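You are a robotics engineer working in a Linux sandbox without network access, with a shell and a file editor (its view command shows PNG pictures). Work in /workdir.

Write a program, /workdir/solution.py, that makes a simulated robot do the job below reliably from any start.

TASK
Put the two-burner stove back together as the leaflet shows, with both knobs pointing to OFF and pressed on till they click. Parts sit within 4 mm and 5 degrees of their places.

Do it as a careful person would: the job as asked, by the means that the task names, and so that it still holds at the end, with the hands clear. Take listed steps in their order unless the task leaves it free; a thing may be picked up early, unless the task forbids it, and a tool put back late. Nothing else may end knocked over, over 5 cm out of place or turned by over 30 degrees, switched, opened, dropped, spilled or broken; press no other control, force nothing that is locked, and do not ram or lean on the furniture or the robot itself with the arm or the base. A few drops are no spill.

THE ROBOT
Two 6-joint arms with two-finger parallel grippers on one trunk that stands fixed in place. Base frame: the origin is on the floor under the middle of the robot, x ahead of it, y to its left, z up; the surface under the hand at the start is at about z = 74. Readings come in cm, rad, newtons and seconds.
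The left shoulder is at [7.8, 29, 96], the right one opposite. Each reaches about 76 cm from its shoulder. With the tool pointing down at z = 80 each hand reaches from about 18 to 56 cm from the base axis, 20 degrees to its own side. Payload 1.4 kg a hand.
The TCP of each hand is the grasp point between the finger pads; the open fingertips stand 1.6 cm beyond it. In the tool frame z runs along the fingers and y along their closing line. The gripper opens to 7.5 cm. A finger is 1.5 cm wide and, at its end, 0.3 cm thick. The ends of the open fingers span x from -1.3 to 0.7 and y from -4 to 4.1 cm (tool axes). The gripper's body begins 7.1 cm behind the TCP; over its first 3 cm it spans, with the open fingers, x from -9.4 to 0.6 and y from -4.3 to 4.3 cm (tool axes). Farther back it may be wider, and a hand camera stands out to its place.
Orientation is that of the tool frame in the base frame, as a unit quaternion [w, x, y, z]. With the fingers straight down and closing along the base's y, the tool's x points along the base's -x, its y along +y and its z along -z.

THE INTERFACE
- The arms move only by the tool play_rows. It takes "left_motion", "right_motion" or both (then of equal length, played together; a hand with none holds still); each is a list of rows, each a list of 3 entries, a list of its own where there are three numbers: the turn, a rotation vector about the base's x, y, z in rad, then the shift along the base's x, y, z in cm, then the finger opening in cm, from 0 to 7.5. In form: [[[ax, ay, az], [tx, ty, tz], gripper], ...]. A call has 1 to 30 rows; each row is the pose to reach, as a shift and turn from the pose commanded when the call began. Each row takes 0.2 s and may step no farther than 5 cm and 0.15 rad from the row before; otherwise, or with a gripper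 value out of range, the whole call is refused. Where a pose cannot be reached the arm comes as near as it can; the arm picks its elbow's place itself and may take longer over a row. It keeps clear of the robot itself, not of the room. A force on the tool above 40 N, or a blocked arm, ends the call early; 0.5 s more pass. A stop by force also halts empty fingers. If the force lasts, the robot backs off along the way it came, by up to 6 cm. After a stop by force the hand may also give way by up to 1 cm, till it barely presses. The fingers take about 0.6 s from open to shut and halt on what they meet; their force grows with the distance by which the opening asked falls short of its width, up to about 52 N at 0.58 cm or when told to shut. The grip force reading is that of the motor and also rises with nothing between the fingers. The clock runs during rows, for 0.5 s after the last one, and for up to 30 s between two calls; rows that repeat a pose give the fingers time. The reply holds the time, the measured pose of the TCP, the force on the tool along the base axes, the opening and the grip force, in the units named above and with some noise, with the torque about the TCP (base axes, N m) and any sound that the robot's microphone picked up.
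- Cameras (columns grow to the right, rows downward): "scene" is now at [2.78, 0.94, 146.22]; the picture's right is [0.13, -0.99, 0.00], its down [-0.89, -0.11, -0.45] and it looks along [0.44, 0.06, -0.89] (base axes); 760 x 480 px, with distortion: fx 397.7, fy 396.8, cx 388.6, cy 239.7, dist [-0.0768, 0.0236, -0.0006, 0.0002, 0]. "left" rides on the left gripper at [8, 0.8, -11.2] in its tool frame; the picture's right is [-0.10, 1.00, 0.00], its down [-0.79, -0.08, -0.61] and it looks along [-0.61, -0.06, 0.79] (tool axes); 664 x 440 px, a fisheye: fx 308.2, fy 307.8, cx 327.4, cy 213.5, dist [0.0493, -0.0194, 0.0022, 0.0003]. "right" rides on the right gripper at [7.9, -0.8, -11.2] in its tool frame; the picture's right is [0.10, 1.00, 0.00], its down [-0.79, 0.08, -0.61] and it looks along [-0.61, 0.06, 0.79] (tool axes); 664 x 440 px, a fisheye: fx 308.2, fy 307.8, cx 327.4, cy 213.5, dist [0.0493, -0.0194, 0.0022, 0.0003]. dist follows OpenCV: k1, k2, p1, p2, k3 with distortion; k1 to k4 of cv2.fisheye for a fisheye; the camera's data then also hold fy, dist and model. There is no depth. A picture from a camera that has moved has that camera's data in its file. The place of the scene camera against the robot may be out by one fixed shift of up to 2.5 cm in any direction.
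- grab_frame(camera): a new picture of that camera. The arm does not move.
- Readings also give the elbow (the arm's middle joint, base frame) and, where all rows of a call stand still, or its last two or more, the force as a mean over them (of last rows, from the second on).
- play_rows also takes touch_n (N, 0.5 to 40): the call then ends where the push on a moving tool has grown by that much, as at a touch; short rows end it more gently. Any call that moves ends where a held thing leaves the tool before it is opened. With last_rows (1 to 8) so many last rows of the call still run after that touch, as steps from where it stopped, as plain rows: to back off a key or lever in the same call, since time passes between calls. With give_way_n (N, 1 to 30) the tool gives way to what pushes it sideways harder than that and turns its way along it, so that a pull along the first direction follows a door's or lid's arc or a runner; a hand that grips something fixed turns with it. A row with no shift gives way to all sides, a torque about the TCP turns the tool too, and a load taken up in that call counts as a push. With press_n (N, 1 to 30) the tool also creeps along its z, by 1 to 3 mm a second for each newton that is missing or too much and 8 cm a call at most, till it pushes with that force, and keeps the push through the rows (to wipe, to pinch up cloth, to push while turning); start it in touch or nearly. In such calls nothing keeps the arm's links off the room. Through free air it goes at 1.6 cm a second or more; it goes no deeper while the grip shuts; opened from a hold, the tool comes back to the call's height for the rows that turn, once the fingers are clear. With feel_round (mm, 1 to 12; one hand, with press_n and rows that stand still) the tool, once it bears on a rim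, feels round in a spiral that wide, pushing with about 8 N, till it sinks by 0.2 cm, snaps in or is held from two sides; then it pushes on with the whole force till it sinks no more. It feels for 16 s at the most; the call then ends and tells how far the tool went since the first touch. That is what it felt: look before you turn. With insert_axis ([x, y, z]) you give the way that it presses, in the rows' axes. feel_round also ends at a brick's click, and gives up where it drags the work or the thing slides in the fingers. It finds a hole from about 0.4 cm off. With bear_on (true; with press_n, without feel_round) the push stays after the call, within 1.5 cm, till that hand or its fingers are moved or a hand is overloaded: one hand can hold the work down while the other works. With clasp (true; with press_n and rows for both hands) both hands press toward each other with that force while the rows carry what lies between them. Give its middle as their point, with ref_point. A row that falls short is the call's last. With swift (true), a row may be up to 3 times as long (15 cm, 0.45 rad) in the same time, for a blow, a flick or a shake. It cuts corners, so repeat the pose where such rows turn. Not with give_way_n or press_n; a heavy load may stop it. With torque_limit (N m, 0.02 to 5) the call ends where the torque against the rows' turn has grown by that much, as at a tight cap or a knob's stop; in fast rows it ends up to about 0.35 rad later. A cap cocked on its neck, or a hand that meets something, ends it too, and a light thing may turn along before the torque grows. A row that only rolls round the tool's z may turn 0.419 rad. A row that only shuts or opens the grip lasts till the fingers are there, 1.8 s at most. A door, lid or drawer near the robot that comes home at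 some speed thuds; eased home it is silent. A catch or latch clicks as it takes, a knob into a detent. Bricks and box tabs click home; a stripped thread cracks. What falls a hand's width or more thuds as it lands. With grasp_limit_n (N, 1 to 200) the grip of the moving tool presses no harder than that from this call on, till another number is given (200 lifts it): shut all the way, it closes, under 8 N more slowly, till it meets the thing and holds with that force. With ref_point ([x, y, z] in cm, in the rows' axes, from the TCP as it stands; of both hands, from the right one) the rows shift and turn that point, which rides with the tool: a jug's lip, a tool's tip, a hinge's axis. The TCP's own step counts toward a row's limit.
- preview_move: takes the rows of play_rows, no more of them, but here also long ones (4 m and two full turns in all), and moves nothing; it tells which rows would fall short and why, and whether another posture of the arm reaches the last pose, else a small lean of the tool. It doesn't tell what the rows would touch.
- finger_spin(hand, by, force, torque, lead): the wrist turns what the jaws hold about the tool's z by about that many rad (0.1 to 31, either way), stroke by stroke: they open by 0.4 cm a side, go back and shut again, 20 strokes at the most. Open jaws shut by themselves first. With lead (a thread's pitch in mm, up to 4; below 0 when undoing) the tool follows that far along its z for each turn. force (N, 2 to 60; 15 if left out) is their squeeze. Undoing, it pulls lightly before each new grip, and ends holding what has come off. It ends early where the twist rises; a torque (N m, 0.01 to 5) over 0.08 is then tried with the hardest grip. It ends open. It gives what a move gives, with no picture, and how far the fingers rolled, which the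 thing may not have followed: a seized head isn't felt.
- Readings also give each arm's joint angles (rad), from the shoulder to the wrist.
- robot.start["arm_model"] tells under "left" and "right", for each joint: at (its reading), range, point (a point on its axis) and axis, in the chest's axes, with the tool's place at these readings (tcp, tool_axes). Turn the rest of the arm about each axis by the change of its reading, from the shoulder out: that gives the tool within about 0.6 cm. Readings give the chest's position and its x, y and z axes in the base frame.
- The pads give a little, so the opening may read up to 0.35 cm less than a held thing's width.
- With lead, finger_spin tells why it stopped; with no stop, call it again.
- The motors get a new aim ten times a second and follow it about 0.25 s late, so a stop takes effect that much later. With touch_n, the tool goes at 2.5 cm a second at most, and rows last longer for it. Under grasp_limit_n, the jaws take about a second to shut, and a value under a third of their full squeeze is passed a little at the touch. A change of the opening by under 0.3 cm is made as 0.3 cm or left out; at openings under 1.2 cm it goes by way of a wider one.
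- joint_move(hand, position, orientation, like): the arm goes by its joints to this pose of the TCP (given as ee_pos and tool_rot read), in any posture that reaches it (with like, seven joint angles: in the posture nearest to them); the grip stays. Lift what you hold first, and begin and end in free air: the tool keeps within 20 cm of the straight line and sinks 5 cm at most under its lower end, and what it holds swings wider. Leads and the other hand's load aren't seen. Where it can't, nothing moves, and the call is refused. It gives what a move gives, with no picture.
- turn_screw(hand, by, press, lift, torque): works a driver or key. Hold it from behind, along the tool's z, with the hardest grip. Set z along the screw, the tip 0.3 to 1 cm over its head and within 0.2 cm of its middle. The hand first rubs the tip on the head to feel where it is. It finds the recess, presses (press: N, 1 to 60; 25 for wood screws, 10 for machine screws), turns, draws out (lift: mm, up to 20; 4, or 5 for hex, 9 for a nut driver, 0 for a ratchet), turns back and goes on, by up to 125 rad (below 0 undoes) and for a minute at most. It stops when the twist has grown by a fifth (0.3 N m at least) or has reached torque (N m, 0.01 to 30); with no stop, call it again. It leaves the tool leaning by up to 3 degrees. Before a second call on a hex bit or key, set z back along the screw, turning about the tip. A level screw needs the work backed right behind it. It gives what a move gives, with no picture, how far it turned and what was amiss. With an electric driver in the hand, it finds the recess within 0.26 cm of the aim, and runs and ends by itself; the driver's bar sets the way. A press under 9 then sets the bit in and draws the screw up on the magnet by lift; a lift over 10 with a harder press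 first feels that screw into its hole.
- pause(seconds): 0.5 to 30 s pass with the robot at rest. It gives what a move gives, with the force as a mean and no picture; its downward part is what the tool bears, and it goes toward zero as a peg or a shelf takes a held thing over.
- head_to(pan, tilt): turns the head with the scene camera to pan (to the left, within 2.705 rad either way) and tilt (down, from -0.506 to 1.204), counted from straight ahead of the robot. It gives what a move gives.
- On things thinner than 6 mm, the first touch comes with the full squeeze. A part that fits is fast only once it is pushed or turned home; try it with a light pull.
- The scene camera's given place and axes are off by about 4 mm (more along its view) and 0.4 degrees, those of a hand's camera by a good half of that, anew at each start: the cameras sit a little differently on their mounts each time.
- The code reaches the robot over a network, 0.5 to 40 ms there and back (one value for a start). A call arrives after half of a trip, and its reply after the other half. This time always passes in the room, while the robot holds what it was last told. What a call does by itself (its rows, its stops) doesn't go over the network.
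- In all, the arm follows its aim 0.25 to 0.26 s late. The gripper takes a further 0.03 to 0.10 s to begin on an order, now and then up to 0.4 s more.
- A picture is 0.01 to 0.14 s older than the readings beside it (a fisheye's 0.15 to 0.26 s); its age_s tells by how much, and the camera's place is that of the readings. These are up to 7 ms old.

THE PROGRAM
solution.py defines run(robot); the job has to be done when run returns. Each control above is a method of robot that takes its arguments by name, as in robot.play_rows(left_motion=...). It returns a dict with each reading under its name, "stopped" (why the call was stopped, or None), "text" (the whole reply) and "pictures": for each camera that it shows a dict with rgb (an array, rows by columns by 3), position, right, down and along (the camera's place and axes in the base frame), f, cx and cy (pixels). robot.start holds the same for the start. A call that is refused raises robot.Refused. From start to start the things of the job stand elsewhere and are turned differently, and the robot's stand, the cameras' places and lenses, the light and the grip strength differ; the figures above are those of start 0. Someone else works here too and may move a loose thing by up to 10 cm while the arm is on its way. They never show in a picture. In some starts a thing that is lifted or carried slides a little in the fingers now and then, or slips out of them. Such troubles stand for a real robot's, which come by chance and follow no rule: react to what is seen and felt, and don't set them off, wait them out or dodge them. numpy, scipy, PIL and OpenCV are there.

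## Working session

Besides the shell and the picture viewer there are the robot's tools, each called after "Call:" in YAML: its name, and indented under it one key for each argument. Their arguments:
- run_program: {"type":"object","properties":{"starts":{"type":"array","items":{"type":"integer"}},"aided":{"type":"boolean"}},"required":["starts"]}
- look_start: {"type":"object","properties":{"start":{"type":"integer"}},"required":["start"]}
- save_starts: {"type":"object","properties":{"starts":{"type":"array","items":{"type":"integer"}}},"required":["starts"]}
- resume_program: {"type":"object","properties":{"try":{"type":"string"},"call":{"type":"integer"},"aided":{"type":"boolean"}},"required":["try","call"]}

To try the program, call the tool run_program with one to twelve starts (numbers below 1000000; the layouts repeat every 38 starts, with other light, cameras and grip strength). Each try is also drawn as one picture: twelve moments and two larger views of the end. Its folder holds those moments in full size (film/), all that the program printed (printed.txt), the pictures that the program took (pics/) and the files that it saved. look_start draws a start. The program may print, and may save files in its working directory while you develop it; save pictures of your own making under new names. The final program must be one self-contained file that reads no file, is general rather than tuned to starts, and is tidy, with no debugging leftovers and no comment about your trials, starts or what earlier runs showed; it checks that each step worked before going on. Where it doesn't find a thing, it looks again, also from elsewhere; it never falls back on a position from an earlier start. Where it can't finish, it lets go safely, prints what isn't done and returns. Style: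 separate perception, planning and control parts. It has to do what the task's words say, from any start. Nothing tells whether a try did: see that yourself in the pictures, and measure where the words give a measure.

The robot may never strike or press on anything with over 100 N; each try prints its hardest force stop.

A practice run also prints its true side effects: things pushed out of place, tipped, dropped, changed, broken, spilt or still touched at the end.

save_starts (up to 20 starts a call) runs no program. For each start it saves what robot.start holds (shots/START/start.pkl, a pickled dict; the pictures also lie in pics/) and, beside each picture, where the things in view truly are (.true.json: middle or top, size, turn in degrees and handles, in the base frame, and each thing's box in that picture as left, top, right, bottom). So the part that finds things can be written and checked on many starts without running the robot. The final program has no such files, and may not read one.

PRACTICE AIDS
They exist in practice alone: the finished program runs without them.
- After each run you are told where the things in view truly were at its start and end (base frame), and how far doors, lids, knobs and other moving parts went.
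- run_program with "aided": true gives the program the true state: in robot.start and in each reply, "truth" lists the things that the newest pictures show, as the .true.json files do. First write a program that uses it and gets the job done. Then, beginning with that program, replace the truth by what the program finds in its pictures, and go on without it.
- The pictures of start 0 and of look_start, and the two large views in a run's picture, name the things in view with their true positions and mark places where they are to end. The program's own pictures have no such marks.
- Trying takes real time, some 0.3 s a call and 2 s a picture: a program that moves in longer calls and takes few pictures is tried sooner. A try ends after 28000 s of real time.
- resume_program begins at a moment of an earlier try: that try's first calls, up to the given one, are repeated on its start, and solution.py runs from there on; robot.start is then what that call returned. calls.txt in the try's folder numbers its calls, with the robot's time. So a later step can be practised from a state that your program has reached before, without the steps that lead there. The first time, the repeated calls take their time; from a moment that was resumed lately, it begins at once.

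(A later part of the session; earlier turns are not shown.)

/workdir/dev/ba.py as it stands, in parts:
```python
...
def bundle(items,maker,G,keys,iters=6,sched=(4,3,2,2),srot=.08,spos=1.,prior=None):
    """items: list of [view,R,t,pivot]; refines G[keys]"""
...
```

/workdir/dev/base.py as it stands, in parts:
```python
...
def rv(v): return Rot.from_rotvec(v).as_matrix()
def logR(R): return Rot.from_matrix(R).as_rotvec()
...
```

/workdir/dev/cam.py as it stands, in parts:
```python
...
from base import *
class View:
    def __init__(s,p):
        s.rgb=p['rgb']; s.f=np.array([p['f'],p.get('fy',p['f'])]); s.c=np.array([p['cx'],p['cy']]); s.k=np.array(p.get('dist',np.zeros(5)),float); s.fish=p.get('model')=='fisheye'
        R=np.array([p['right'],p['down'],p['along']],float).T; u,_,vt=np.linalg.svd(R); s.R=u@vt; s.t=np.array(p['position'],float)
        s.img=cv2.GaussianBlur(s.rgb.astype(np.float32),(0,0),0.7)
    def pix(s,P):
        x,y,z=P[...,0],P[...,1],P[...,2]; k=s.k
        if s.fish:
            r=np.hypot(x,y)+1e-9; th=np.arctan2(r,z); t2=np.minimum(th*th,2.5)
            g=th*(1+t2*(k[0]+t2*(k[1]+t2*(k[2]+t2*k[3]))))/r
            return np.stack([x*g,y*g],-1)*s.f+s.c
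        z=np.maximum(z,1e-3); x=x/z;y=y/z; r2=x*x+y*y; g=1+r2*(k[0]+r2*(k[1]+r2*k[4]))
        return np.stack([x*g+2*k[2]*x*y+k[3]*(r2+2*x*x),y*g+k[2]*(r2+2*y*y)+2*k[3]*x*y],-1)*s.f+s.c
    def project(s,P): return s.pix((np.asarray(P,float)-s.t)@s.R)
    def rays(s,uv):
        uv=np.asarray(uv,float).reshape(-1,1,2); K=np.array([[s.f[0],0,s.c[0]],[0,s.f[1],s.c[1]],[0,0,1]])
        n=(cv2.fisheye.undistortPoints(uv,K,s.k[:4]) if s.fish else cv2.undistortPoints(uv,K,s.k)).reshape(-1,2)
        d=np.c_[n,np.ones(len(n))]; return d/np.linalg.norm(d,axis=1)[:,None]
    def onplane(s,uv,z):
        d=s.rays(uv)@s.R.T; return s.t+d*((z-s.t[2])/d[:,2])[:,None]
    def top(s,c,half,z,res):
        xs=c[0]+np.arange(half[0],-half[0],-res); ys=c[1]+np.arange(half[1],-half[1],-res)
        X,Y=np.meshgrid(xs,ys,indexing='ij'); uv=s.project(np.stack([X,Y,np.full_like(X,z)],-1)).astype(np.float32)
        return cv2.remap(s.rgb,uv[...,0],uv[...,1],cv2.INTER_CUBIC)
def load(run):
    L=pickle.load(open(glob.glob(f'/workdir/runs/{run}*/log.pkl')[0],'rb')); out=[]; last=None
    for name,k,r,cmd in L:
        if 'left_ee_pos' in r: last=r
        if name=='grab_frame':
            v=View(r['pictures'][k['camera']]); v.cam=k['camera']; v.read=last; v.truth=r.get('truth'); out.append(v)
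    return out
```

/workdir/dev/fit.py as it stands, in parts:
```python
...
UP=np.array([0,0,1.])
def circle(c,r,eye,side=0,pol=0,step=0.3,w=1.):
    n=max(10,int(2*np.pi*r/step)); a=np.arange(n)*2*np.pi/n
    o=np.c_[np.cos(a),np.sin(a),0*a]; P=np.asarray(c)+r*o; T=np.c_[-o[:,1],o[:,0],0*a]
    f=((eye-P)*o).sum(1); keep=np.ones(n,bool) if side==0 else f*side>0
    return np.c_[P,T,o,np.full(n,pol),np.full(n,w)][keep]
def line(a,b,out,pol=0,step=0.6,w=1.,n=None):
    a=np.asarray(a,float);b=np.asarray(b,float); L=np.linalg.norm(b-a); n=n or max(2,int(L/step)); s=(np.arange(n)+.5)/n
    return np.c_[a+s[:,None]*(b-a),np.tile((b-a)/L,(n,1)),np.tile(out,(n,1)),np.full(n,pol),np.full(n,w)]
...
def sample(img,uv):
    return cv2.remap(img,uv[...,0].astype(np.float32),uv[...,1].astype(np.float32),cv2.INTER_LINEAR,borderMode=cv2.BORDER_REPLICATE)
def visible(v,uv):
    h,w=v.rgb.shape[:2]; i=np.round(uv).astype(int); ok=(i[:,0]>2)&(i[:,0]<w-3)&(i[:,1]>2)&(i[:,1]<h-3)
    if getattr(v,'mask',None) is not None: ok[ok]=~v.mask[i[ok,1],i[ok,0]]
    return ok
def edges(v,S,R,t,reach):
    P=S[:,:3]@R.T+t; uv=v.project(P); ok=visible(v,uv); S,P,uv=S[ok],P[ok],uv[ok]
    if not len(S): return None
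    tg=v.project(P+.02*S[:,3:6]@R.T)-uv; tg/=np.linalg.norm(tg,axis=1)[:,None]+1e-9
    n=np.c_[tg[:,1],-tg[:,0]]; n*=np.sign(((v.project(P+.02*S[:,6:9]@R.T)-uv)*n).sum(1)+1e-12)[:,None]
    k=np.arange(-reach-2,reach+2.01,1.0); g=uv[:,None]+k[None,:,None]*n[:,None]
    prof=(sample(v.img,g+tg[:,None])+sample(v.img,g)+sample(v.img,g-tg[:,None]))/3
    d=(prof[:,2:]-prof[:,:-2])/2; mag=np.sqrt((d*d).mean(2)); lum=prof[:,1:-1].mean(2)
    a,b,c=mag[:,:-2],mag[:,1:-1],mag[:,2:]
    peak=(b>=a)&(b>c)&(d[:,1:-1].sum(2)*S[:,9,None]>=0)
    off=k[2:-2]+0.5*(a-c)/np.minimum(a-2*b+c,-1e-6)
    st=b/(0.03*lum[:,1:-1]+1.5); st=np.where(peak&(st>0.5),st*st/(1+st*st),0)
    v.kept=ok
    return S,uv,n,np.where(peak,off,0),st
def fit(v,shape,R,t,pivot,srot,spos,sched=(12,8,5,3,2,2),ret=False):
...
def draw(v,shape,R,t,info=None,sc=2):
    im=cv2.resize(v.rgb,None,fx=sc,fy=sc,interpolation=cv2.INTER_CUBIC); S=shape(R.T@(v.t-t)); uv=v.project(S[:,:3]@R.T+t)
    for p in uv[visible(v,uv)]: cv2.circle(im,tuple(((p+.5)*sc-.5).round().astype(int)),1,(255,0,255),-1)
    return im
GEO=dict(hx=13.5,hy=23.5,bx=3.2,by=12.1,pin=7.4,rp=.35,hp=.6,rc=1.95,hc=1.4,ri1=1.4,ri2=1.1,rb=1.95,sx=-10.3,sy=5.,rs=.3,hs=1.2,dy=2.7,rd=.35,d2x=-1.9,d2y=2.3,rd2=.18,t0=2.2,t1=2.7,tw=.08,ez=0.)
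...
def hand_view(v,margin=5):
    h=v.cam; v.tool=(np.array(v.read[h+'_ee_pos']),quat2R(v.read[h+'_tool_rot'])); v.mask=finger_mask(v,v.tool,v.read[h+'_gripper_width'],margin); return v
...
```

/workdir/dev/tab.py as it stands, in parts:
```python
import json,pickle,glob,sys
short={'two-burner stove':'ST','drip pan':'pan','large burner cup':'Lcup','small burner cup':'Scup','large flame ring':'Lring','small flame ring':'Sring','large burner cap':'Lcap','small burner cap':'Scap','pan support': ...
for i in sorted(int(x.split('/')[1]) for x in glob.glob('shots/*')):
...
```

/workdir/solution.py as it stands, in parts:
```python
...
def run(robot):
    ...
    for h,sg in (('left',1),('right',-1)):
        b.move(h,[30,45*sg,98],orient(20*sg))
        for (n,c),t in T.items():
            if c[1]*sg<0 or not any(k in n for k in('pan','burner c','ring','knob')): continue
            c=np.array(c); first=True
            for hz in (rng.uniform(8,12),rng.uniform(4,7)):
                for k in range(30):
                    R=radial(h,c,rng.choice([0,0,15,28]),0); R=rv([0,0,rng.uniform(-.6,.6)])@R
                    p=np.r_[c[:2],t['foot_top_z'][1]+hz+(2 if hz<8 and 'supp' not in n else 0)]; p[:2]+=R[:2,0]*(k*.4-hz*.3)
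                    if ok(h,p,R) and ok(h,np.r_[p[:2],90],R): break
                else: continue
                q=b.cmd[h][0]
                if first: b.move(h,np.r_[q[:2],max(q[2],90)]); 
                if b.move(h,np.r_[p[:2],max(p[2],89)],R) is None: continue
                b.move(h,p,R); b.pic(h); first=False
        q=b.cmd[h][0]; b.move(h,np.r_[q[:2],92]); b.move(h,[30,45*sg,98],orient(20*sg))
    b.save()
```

View /tmp/a.png

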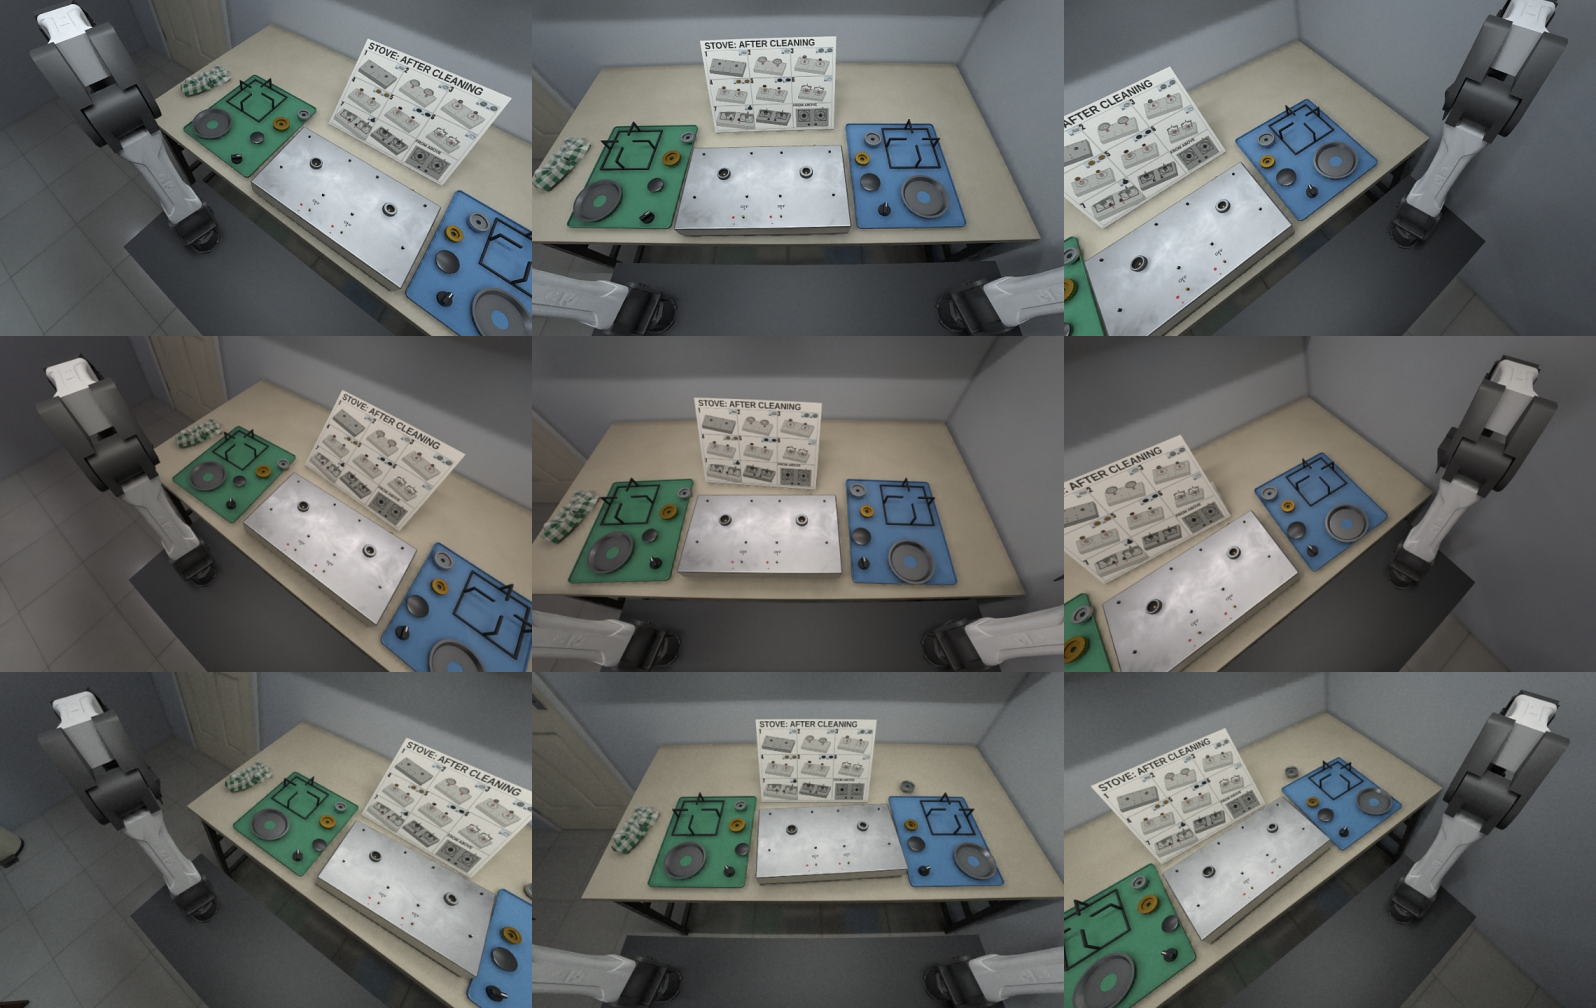

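```bash
cd /workdir
cat > dev/parts.py <<'E'
from ba import *
def behind_boxes(P,eye,boxes,eps=0.03):
    d=eye-P; d=np.where(np.abs(d)<1e-9,1e-9,d)[:,None]
    a=(boxes[None,:,0]+eps-P[:,None])/d; b=(boxes[None,:,1]-eps-P[:,None])/d
    lo=np.minimum(a,b).max(2); hi=np.maximum(a,b).min(2)
    return ((lo<hi)&(hi>0)).any(1)
def radius_at(P,eye,z):
    s=(z-P[:,2])/(eye[2]-P[:,2]); return np.hypot(*(P[:,:2]+s[:,None]*(eye[:2]-P[:,:2])).T)
def box_outline(box,eye,step=.6,pol=1):
    out=[]
    for a in range(3):
        b,c=(a+1)%3,(a+2)%3
        for i in (0,1):
            for j in (0,1):
                if ((eye[b]-box[i,b])*(2*i-1)>0)!=((eye[c]-box[j,c])*(2*j-1)>0):
                    p=box[0].copy(); p[b]=box[i,b]; p[c]=box[j,c]; q=p.copy(); q[a]=box[1,a]; o=np.zeros(3); o[b]=2*i-1; o[c]=2*j-1
                    out.append(line(p,q,o,pol,step))
    return np.vstack(out)
def socket(G):
    def shape(eye):
        H=G['H']
        inner=np.vstack([circle(UP*G['zf'],G['rf'],eye,-1),circle(UP*G['zf'],G['rh'],eye,step=.2)])
        return np.vstack([circle(UP*H,G['R'],eye,-1),circle(UP*H,G['Rn'],eye,1,w=.5),circle(UP*G['zb'],G['Rb'],eye,1,w=.7),circle(UP*G['zi'],G['ri'],eye),inner[radius_at(inner[:,:3],eye,H)<G['ri']-.12]])
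    return shape
def cap(G):
    return lambda eye: np.vstack([circle(UP*G['H'],G['R'],eye,-1),circle(UP*G['zb'],G['R'],eye,1)])
def pan(G):
    def shape(eye):
        inner=np.vstack([circle(UP*G['zf'],G['rf'],eye,step=.5),circle(UP*G['zf'],G['rh'],eye)])
        return np.vstack([circle(UP*G['H'],G['R'],eye,step=.5),circle(UP*G['zi'],G['ri'],eye,step=.5),inner[radius_at(inner[:,:3],eye,G['H'])<G['ri']-.12]])
    return shape
def knob(G):
    def shape(eye):
        H=G['H']; fin=np.array([[G['x0'],-G['w'],G['zd']],[G['x1'],G['w'],H]])
        disc=np.vstack([circle(UP*G['zd'],G['R'],eye,-1,1,.2),circle(UP*0,G['R'],eye,1,1,.2)]); disc=disc[~behind_boxes(disc[:,:3],eye,fin[None],-.08)]
        f=box_outline(fin,eye,.25,0); f=f[f[:,2]>G['zd']+.1]; f[:,10]=np.where(radius_at(f[:,:3],eye,G['zd'])>G['R'],1,.3)
        m=[line((G['m0'],s*G['mw'],H),(G['m1'],s*G['mw'],H),(0,s,0),-1,.15) for s in (1,-1)]+[line((G['m0'],-G['mw']/2,H),(G['m0'],G['mw']/2,H),(-1,0,0),-1)]
        return np.vstack([disc,f]+m)
    return shape
def support_boxes(G):
    a=G['R']; B=[[(a-G['b'],-a,0),(a,a,G['h'])],[(G['u0'],-G['w'],G['h']),(G['u1'],G['w'],G['H'])],[(G['r0'],-G['w'],G['zp']),(G['u1'],G['w'],G['H'])]]
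    return np.array([np.sort(np.array(b)@rv(UP*k*np.pi/2).T,0) for b in B for k in range(4)])
def support(G):
    B=support_boxes(G)
    def shape(eye):
        out=[]
        for i,b in enumerate(B):
            S=box_outline(b,eye); out.append(S[~behind_boxes(S[:,:3],eye,np.delete(B,i,0),-.08)])
        return np.vstack(out)
    return shape
PG={'large burner cup':(socket,dict(H=2.05,R=2.9,Rn=2.85,Rb=2.9,zb=.9,ri=2.35,zi=2.1,rf=2.2,zf=1.4,rh=.7)),
'small burner cup':(socket,dict(H=2.05,R=2.3,Rn=2.25,Rb=2.3,zb=.9,ri=1.7,zi=2.1,rf=1.6,zf=1.4,rh=.7)),
'large flame ring':(socket,dict(H=1.65,R=3.,Rn=2.95,Rb=3.,zb=.6,ri=2.,zi=1.7,rf=1.9,zf=1.1,rh=.7)),
'small flame ring':(socket,dict(H=1.65,R=2.4,Rn=2.35,Rb=2.4,zb=.6,ri=1.4,zi=1.7,rf=1.3,zf=1.1,rh=.7)),
'large burner cap':(cap,dict(H=1.,R=3.1,zb=.5)),'small burner cap':(cap,dict(H=1.,R=2.5,zb=.5)),
'drip pan':(pan,dict(H=1.2,R=7.2,ri=6.55,zi=1.2,rf=5.8,zf=.15,rh=2.08)),
'stove knob':(knob,dict(H=2.3,R=1.7,zd=.5,x0=-1.6,x1=1.9,w=.5,m0=.5,m1=1.8,mw=.13)),
'pan support':(support,dict(R=8.5,b=.6,h=.6,u0=7.8,u1=8.5,w=.22,H=5.2,zp=4.5,r0=3.))}
def edge_map(v,c,half,z,res):
    xs=c[0]+np.arange(-half[0],half[0],res); ys=c[1]+np.arange(-half[1],half[1],res)
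    X,Y=np.meshgrid(xs,ys,indexing='ij'); uv=v.project(np.stack([X,Y,np.full_like(X,z)],-1))
    top=sample(v.img,uv); okk=cv2.erode(visible(v,uv.reshape(-1,2)).reshape(X.shape).astype(np.uint8),np.ones((3,3),np.uint8))
    gx,gy=cv2.Sobel(top,-1,0,1)/8,cv2.Sobel(top,-1,1,0)/8
    c2=(gx*gx-gy*gy).mean(2); s2=(2*gx*gy).mean(2); e=(gx*gx+gy*gy).mean(2); k=okk/(e+(0.03*top.mean(2)+1.5)**2)
    return xs,ys,(c2*k).astype(np.float32),(s2*k).astype(np.float32),top
def correlate(em,S,yaw,res):
    Q=rv(UP*yaw); P=S[:,:3]@Q.T; o=S[:,6:9]@Q.T; a=2*np.arctan2(o[:,1],o[:,0]); i=np.round(P[:,:2]/res).astype(int); m=np.abs(i).max(0)
    sc=0
    for ch,val in ((em[2],np.cos(a)),(em[3],np.sin(a))):
        K=np.zeros(2*m+1,np.float32); np.add.at(K,tuple((i+m).T),val*S[:,10]/S[:,10].sum()); sc=sc+cv2.filter2D(ch,-1,K,borderType=cv2.BORDER_CONSTANT)
    return sc
E
cat > /tmp/t.py <<'E'
import sys; sys.path.insert(0,'dev')
from parts import *
items={k:[] for k in PG}
for r in glob.glob('runs/007_*'):
    for v in load(r[5:]):
        if v.cam=='scene': continue
        hand_view(v); p=v.tool[0]
        c=[t for t in v.truth if t['name'] in PG]
        for t in c:
            n=t['name']; t0=np.r_[t['centre'][:2],t['foot_top_z'][0]]; mk,G=PG[n]
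            if np.linalg.norm(t0-v.t)>(30 if 'pan' in n else 25) or t['tilt']>1 or not visible(v,v.project(t0)[None])[0]: continue
            R0=rv(UP*np.radians(t['yaw']+(90 if 'knob' in n else 0))); shape=mk(G); z=G['H'] if mk in(socket,cap,pan) else .3
            S=shape(np.array([0,0,1e3])); S=S[np.abs(S[:,2]-z)<.35]
            em=edge_map(v,t0,(G['R']+3,)*2,t0[2]+z,.15); sc=correlate(em,S,logR(R0)[2],.15); i,j=np.unravel_index(sc.argmax(),sc.shape)
            t1=np.array([em[0][i],em[1][j],t0[2]]); best=None
            for dz in (-.8,0,.8):
                q=t1+(t1-v.t)*dz/np.linalg.norm(t1-v.t); f=fit(v,shape,R0,q,q,.07,.8,(8,6,4,3,2,2))
                if best is None or f[2]>best[2]: best=f
            if best[3] is not None and len(best[3]['w'])>.75*len(shape(best[0].T@(v.t-best[1]))): items[n].append([v,best[0],best[1],best[1].copy()])
out={};ims=[]
for n,(mk,G) in PG.items():
    print(n,len(items[n]),end=' ')
    keys=[k for k in G if k not in (('R','H') if mk in (socket,cap,pan) else ('R',) if mk is support else ('R',))]
    out[n]=bundle(items[n],mk,G,keys,5,(5,3,2,2),.07,.8)
    its=sorted(items[n],key=lambda it:np.linalg.norm(it[2]-it[0].t))
    for v,R,t,_ in its[:2]:
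        c=v.project(t+UP); s=np.linalg.norm(t-v.t)/308/G['R']*110; im=draw(v,mk(out[n]),R,t,sc=4); ims.append(cv2.resize(cv2.getRectSubPix(im,(int(1100/s),)*2,tuple((c+.5)*4))[::-1,::-1],(280,280),interpolation=cv2.INTER_AREA))
pickle.dump(out,open('dev/PG.pkl','wb'))
cv2.imwrite('/tmp/a.png',np.vstack([np.hstack(ims[i:i+6]) for i in range(0,18,6)])[...,::-1])
E
time python3 /tmp/t.py
```

```text
large burner cup 7 score [0.361 0.632] {'Rn': 2.904, 'Rb': 2.969, 'zb': 1.043, 'ri': 2.355, 'zi': 2.031, 'rf': 2.228, 'zf': 1.38, 'rh': 0.686}
small burner cup 15 score [0.427 0.699] {'Rn': 2.343, 'Rb': 2.312, 'zb': 0.982, 'ri': 1.707, 'zi': 1.914, 'rf': 1.621, 'zf': 1.382, 'rh': 0.684}
large flame ring 20 score [0.483 0.795] {'Rn': 2.998, 'Rb': 3.043, 'zb': 0.603, 'ri': 2.061, 'zi': 1.554, 'rf': 1.926, 'zf': 0.975, 'rh': 0.683}
small flame ring 14 score [0.666 0.851] {'Rn': 2.356, 'Rb': 2.413, 'zb': 0.598, 'ri': 1.443, 'zi': 1.624, 'rf': 1.312, 'zf': 0.999, 'rh': 0.681}
large burner cap 17 score [0.655 0.87 ] {'zb': 0.491}
small burner cap 11 score [0.582 0.771] {'zb': 0.499}
drip pan 39 score [0.305 0.765] {'ri': 6.522, 'zi': 1.201, 'rf': 5.748, 'zf': 0.11, 'rh': 2.037}
stove knob 30 score [0.563 0.687] {'H': 2.3, 'zd': 0.5, 'x0': -1.6, 'x1': 1.9, 'w': 0.5, 'm0': 0.5, 'm1': 1.8, 'mw': 0.13}
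pan support 25 score [0.406 0.831] {'b': 0.606, 'h': 0.408, 'u0': 7.747, 'u1': 8.447, 'w': 0.213, 'H': 5.046, 'zp': 4.263, 'r0': 2.801}
real	0m43.086s
user	0m42.238s
sys	0m1.076s
```

View /tmp/a.png

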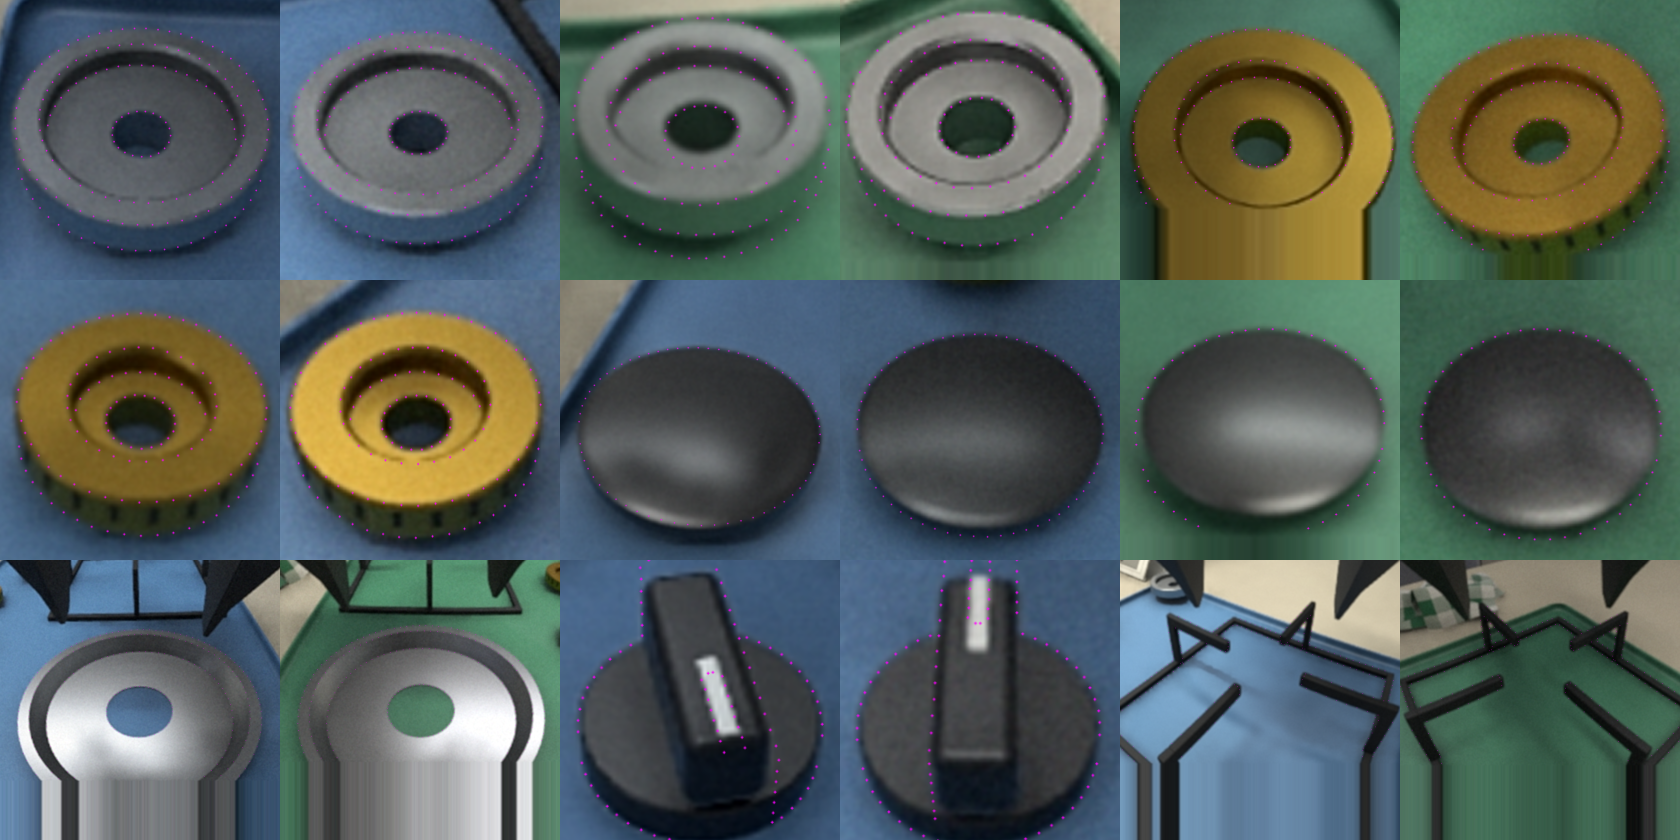

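```bash
cd /workdir; python3 - <<'E'
import re
s=open('dev/cam.py').read()
s=s.replace("s.img=cv2.GaussianBlur(s.rgb.astype(np.float32),(0,0),0.7)","s.img=cv2.GaussianBlur(s.rgb.astype(np.float32),(0,0),0.7); s.lin=cv2.GaussianBlur(255*(s.rgb.astype(np.float32)/255)**GAMMA,(0,0),0.6)")
s=s.replace("class View:","import os\nGAMMA=float(os.environ.get('GAMMA',2.2))\nclass View:")
open('dev/cam.py','w').write(s)
s=open('dev/fit.py').read()
s=s.replace("prof=(sample(v.img,g+tg[:,None])+sample(v.img,g)+sample(v.img,g-tg[:,None]))/3","prof=(sample(v.lin,g+tg[:,None])+sample(v.lin,g)+sample(v.lin,g-tg[:,None]))/3")
s=s.replace("st=b/(0.03*lum[:,1:-1]+1.5)","L=255*(lum[:,1:-1]/255+1e-4)**(1/GAMMA); st=b/(GAMMA*(L/255)**(GAMMA-1))/(0.03*L+1.5)")
open('dev/fit.py','w').write(s)
E
cat > /tmp/t.py <<'E'
import sys; sys.path.insert(0,'dev')
from ba import *
Vs={r:load(r) for r in ('006_start9','006_start18')}
G=pickle.load(open('/tmp/G.pkl','rb'))
keys=[k for k in GEO if k not in('by','t0','t1','tw','hp','hs')]
for run in Vs:
  for cam in ('left','right'):
    items=[[hand_view(Vs[r][i]),R,t,Vs[r][i].tool[0]] for r,i,R,t,s in pickle.load(open('/tmp/poses.pkl','rb')) if s>.33 and r==run and Vs[r][i].cam==cam]
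    bundle(items,stove_shape,G,keys,4,(5,3,2,2))
E
(GAMMA=1 python3 /tmp/t.py > /tmp/o1 &  GAMMA=2.2 python3 /tmp/t.py >/tmp/o2; wait); cat /tmp/o1 /tmp/o2 | tr -d "'"
```

```text
score [0.625 0.763] {hx: 13.426, hy: 23.391, bx: 3.228, pin: 7.375, rp: 0.365, rc: 1.885, hc: 1.054, ri1: 1.374, ri2: 1.023, rb: 1.89, sx: -10.244, sy: 5.002, rs: 0.284, dy: 2.728, rd: 0.333, d2x: -1.846, d2y: 2.265, rd2: 0.156, ez: -0.206}
score [0.66  0.774] {hx: 13.473, hy: 23.415, bx: 3.224, pin: 7.382, rp: 0.365, rc: 1.876, hc: 1.061, ri1: 1.316, ri2: 1.069, rb: 1.894, sx: -10.277, sy: 5.002, rs: 0.28, dy: 2.746, rd: 0.329, d2x: -1.851, d2y: 2.285, rd2: 0.159, ez: -0.228}
score [0.671 0.744] {hx: 13.396, hy: 23.338, bx: 3.252, pin: 7.376, rp: 0.366, rc: 1.881, hc: 1.067, ri1: 1.379, ri2: 1.018, rb: 1.89, sx: -10.223, sy: 5.0, rs: 0.284, dy: 2.724, rd: 0.332, d2x: -1.842, d2y: 2.262, rd2: 0.15, ez: -0.166}
score [0.656 0.765] {hx: 13.461, hy: 23.345, bx: 3.238, pin: 7.382, rp: 0.355, rc: 1.875, hc: 1.085, ri1: 1.311, ri2: 1.081, rb: 1.886, sx: -10.257, sy: 5.0, rs: 0.277, dy: 2.747, rd: 0.322, d2x: -1.849, d2y: 2.287, rd2: 0.154, ez: -0.216}
score [0.646 0.745] {hx: 13.432, hy: 23.393, bx: 3.227, pin: 7.375, rp: 0.388, rc: 1.874, hc: 1.098, ri1: 1.421, ri2: 1.073, rb: 1.907, sx: -10.243, sy: 5.002, rs: 0.299, dy: 2.724, rd: 0.355, d2x: -1.845, d2y: 2.26, rd2: 0.172, ez: -0.187}
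score [0.623 0.771] {hx: 13.483, hy: 23.426, bx: 3.217, pin: 7.382, rp: 0.388, rc: 1.868, hc: 1.104, ri1: 1.352, ri2: 1.128, rb: 1.912, sx: -10.279, sy: 5.003, rs: 0.298, dy: 2.753, rd: 0.353, d2x: -1.851, d2y: 2.291, rd2: 0.175, ez: -0.218}
score [0.665 0.722] {hx: 13.348, hy: 23.213, bx: 3.296, pin: 7.378, rp: 0.38, rc: 1.879, hc: 1.092, ri1: 1.408, ri2: 1.056, rb: 1.901, sx: -10.177, sy: 4.998, rs: 0.293, dy: 2.723, rd: 0.345, d2x: -1.841, d2y: 2.26, rd2: 0.16, ez: -0.086}
score [0.346 0.763] {hx: 13.498, hy: 23.426, bx: 3.204, pin: 7.383, rp: 0.38, rc: 1.862, hc: 1.142, ri1: 1.365, ri2: 1.146, rb: 1.91, sx: -10.289, sy: 5.003, rs: 0.296, dy: 2.75, rd: 0.346, d2x: -1.848, d2y: 2.287, rd2: 0.167, ez: -0.246}
```

```bash
cd /workdir; python3 - <<'E'
s=open('dev/parts.py').read()
s=s.replace("circle(UP*G['zb'],G['Rb'],eye,1,w=.7),","circle(UP*G['zb'],G['R'],eye,1,w=.3),")
s=s.replace("circle(UP*G['zb'],G['R'],eye,1)])\ndef pan","circle(UP*G['zb'],G['R'],eye,1,w=.6),circle(UP*G['zn'],G['R']-.05,eye,1,w=.3)])\ndef pan")
s=s.replace("R=3.1,zb=.5","R=3.1,zb=.5,zn=1.").replace("R=2.5,zb=.5","R=2.5,zb=.5,zn=1.")
s=s.replace("dict(H=2.3,R=1.7,zd=.5,x0=-1.6,x1=1.9,w=.5,m0=.5,m1=1.8,mw=.13)","dict(H=2.301,R=1.801,zd=.501,x0=-1.551,x1=1.552,w=.451,m0=.251,m1=1.502,mw=.121,zl=0.001)")
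s=s.replace("circle(UP*0,G['R'],eye,1,1,.2)","circle(UP*G['zl'],G['R'],eye,1,1,.2,.5)")
s=s.replace("Rb=2.9,","").replace("Rb=2.3,","").replace("Rb=3.,","").replace("Rb=2.4,","")
open('dev/parts.py','w').write(s)
E
cat > dev/partba.py <<'E'
import sys; sys.path.insert(0,'dev')
from parts import *
items={k:[] for k in PG}
old=pickle.load(open('dev/PG.pkl','rb'))
for n in PG:
    if 'knob' not in n: PG[n][1].update({k:v+1e-3 for k,v in old[n].items() if k in PG[n][1] and k not in 'RH'})
PG['pan support'][1].update(H=5.15,zp=4.36,h=.5)
for r in glob.glob('runs/007_*')+['runs/005']:
    for v in load(r[5:]):
        if v.cam=='scene': continue
        hand_view(v); p=v.tool[0]
        for t in [t for t in v.truth if t['name'] in PG]:
            n=t['name']; t0=np.r_[t['centre'][:2],t['foot_top_z'][0]]; mk,G=PG[n]
            if np.linalg.norm(t0-v.t)>(30 if 'pan' in n else 25) or t['tilt']>1 or not visible(v,v.project(t0)[None])[0]: continue
            R0=rv(UP*np.radians(t['yaw']+(90 if 'knob' in n else 0))); shape=mk(G); z=G['H'] if mk in(socket,cap,pan) else .3
            S=shape(np.array([0,0,1e3])); S=S[np.abs(S[:,2]-z)<.35]
            em=edge_map(v,t0,(G['R']+3,)*2,t0[2]+z,.15); sc=correlate(em,S,logR(R0)[2],.15); i,j=np.unravel_index(sc.argmax(),sc.shape)
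            t1=np.array([em[0][i],em[1][j],t0[2]]); best=None
            for dz in (-.8,0,.8):
                q=t1+(t1-v.t)*dz/np.linalg.norm(t1-v.t); f=fit(v,shape,R0,q,q,.05,.8,(6,4,3,2,2))
                if best is None or f[2]>best[2]: best=f
            if best[3] is not None and len(best[3]['w'])>.75*len(shape(best[0].T@(v.t-best[1]))): items[n].append([v,best[0],best[1],best[1].copy()])
out={};ims=[]
for n,(mk,G) in PG.items():
    print(n,len(items[n]),end=' ')
    keys=[k for k in G if k not in (('R','H') if mk in (socket,cap,pan) else ('R','H'))]
    out[n]=bundle(items[n],mk,G,keys,6,(4,3,2,2),.05,.8)
    its=sorted(items[n],key=lambda it:np.linalg.norm(it[2]-it[0].t))
    for v,R,t,_ in its[:6 if mk is knob else 2 if mk is cap else 0]:
        c=v.project(t+UP); s=np.linalg.norm(t-v.t)/308/G['R']*95; im=draw(v,mk(out[n]),R,t,sc=4); im=(255*(im/255.)**.6).astype(np.uint8); ims.append(cv2.resize(cv2.getRectSubPix(im,(int(1100/s),)*2,tuple((c+.5)*4))[::-1,::-1],(300,300),interpolation=cv2.INTER_AREA))
pickle.dump(out,open('dev/PG2.pkl','wb'))
cv2.imwrite('/tmp/a.png',np.vstack([np.hstack(ims[i:i+5]) for i in range(0,10,5)])[...,::-1])
E
python3 dev/partba.py | tr -d "'"
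```

```text
large burner cup 9 score [0.417 0.717] {Rn: 2.891, zb: 0.918, ri: 2.381, zi: 2.047, rf: 2.231, zf: 1.361, rh: 0.712}
small burner cup 17 score [0.407 0.711] {Rn: 2.306, zb: 0.983, ri: 1.717, zi: 1.934, rf: 1.615, zf: 1.385, rh: 0.713}
large flame ring 22 score [0.413 0.8  ] {Rn: 3.007, zb: -0.163, ri: 2.095, zi: 1.591, rf: 1.931, zf: 0.937, rh: 0.718}
small flame ring 14 score [0.698 0.847] {Rn: 2.337, zb: 0.451, ri: 1.457, zi: 1.646, rf: 1.294, zf: 0.971, rh: 0.705}
large burner cap 21 score [0.161 0.79 ] {zb: 0.41, zn: 0.732}
small burner cap 14 score [0.628 0.752] {zb: 0.463, zn: 0.912}
drip pan 40 score [0.163 0.768] {ri: 6.549, zi: 1.194, rf: 5.741, zf: 0.102, rh: 2.047}
stove knob 34 score [0.732 0.867] {zd: 0.717, x0: -1.6, x1: 1.605, w: 0.528, m0: 0.213, m1: 1.397, mw: 0.126, zl: -0.021}
pan support 26 score [0.395 0.863] {b: 0.599, h: 0.514, u0: 7.728, u1: 8.48, w: 0.227, zp: 4.317, r0: 2.632}
```

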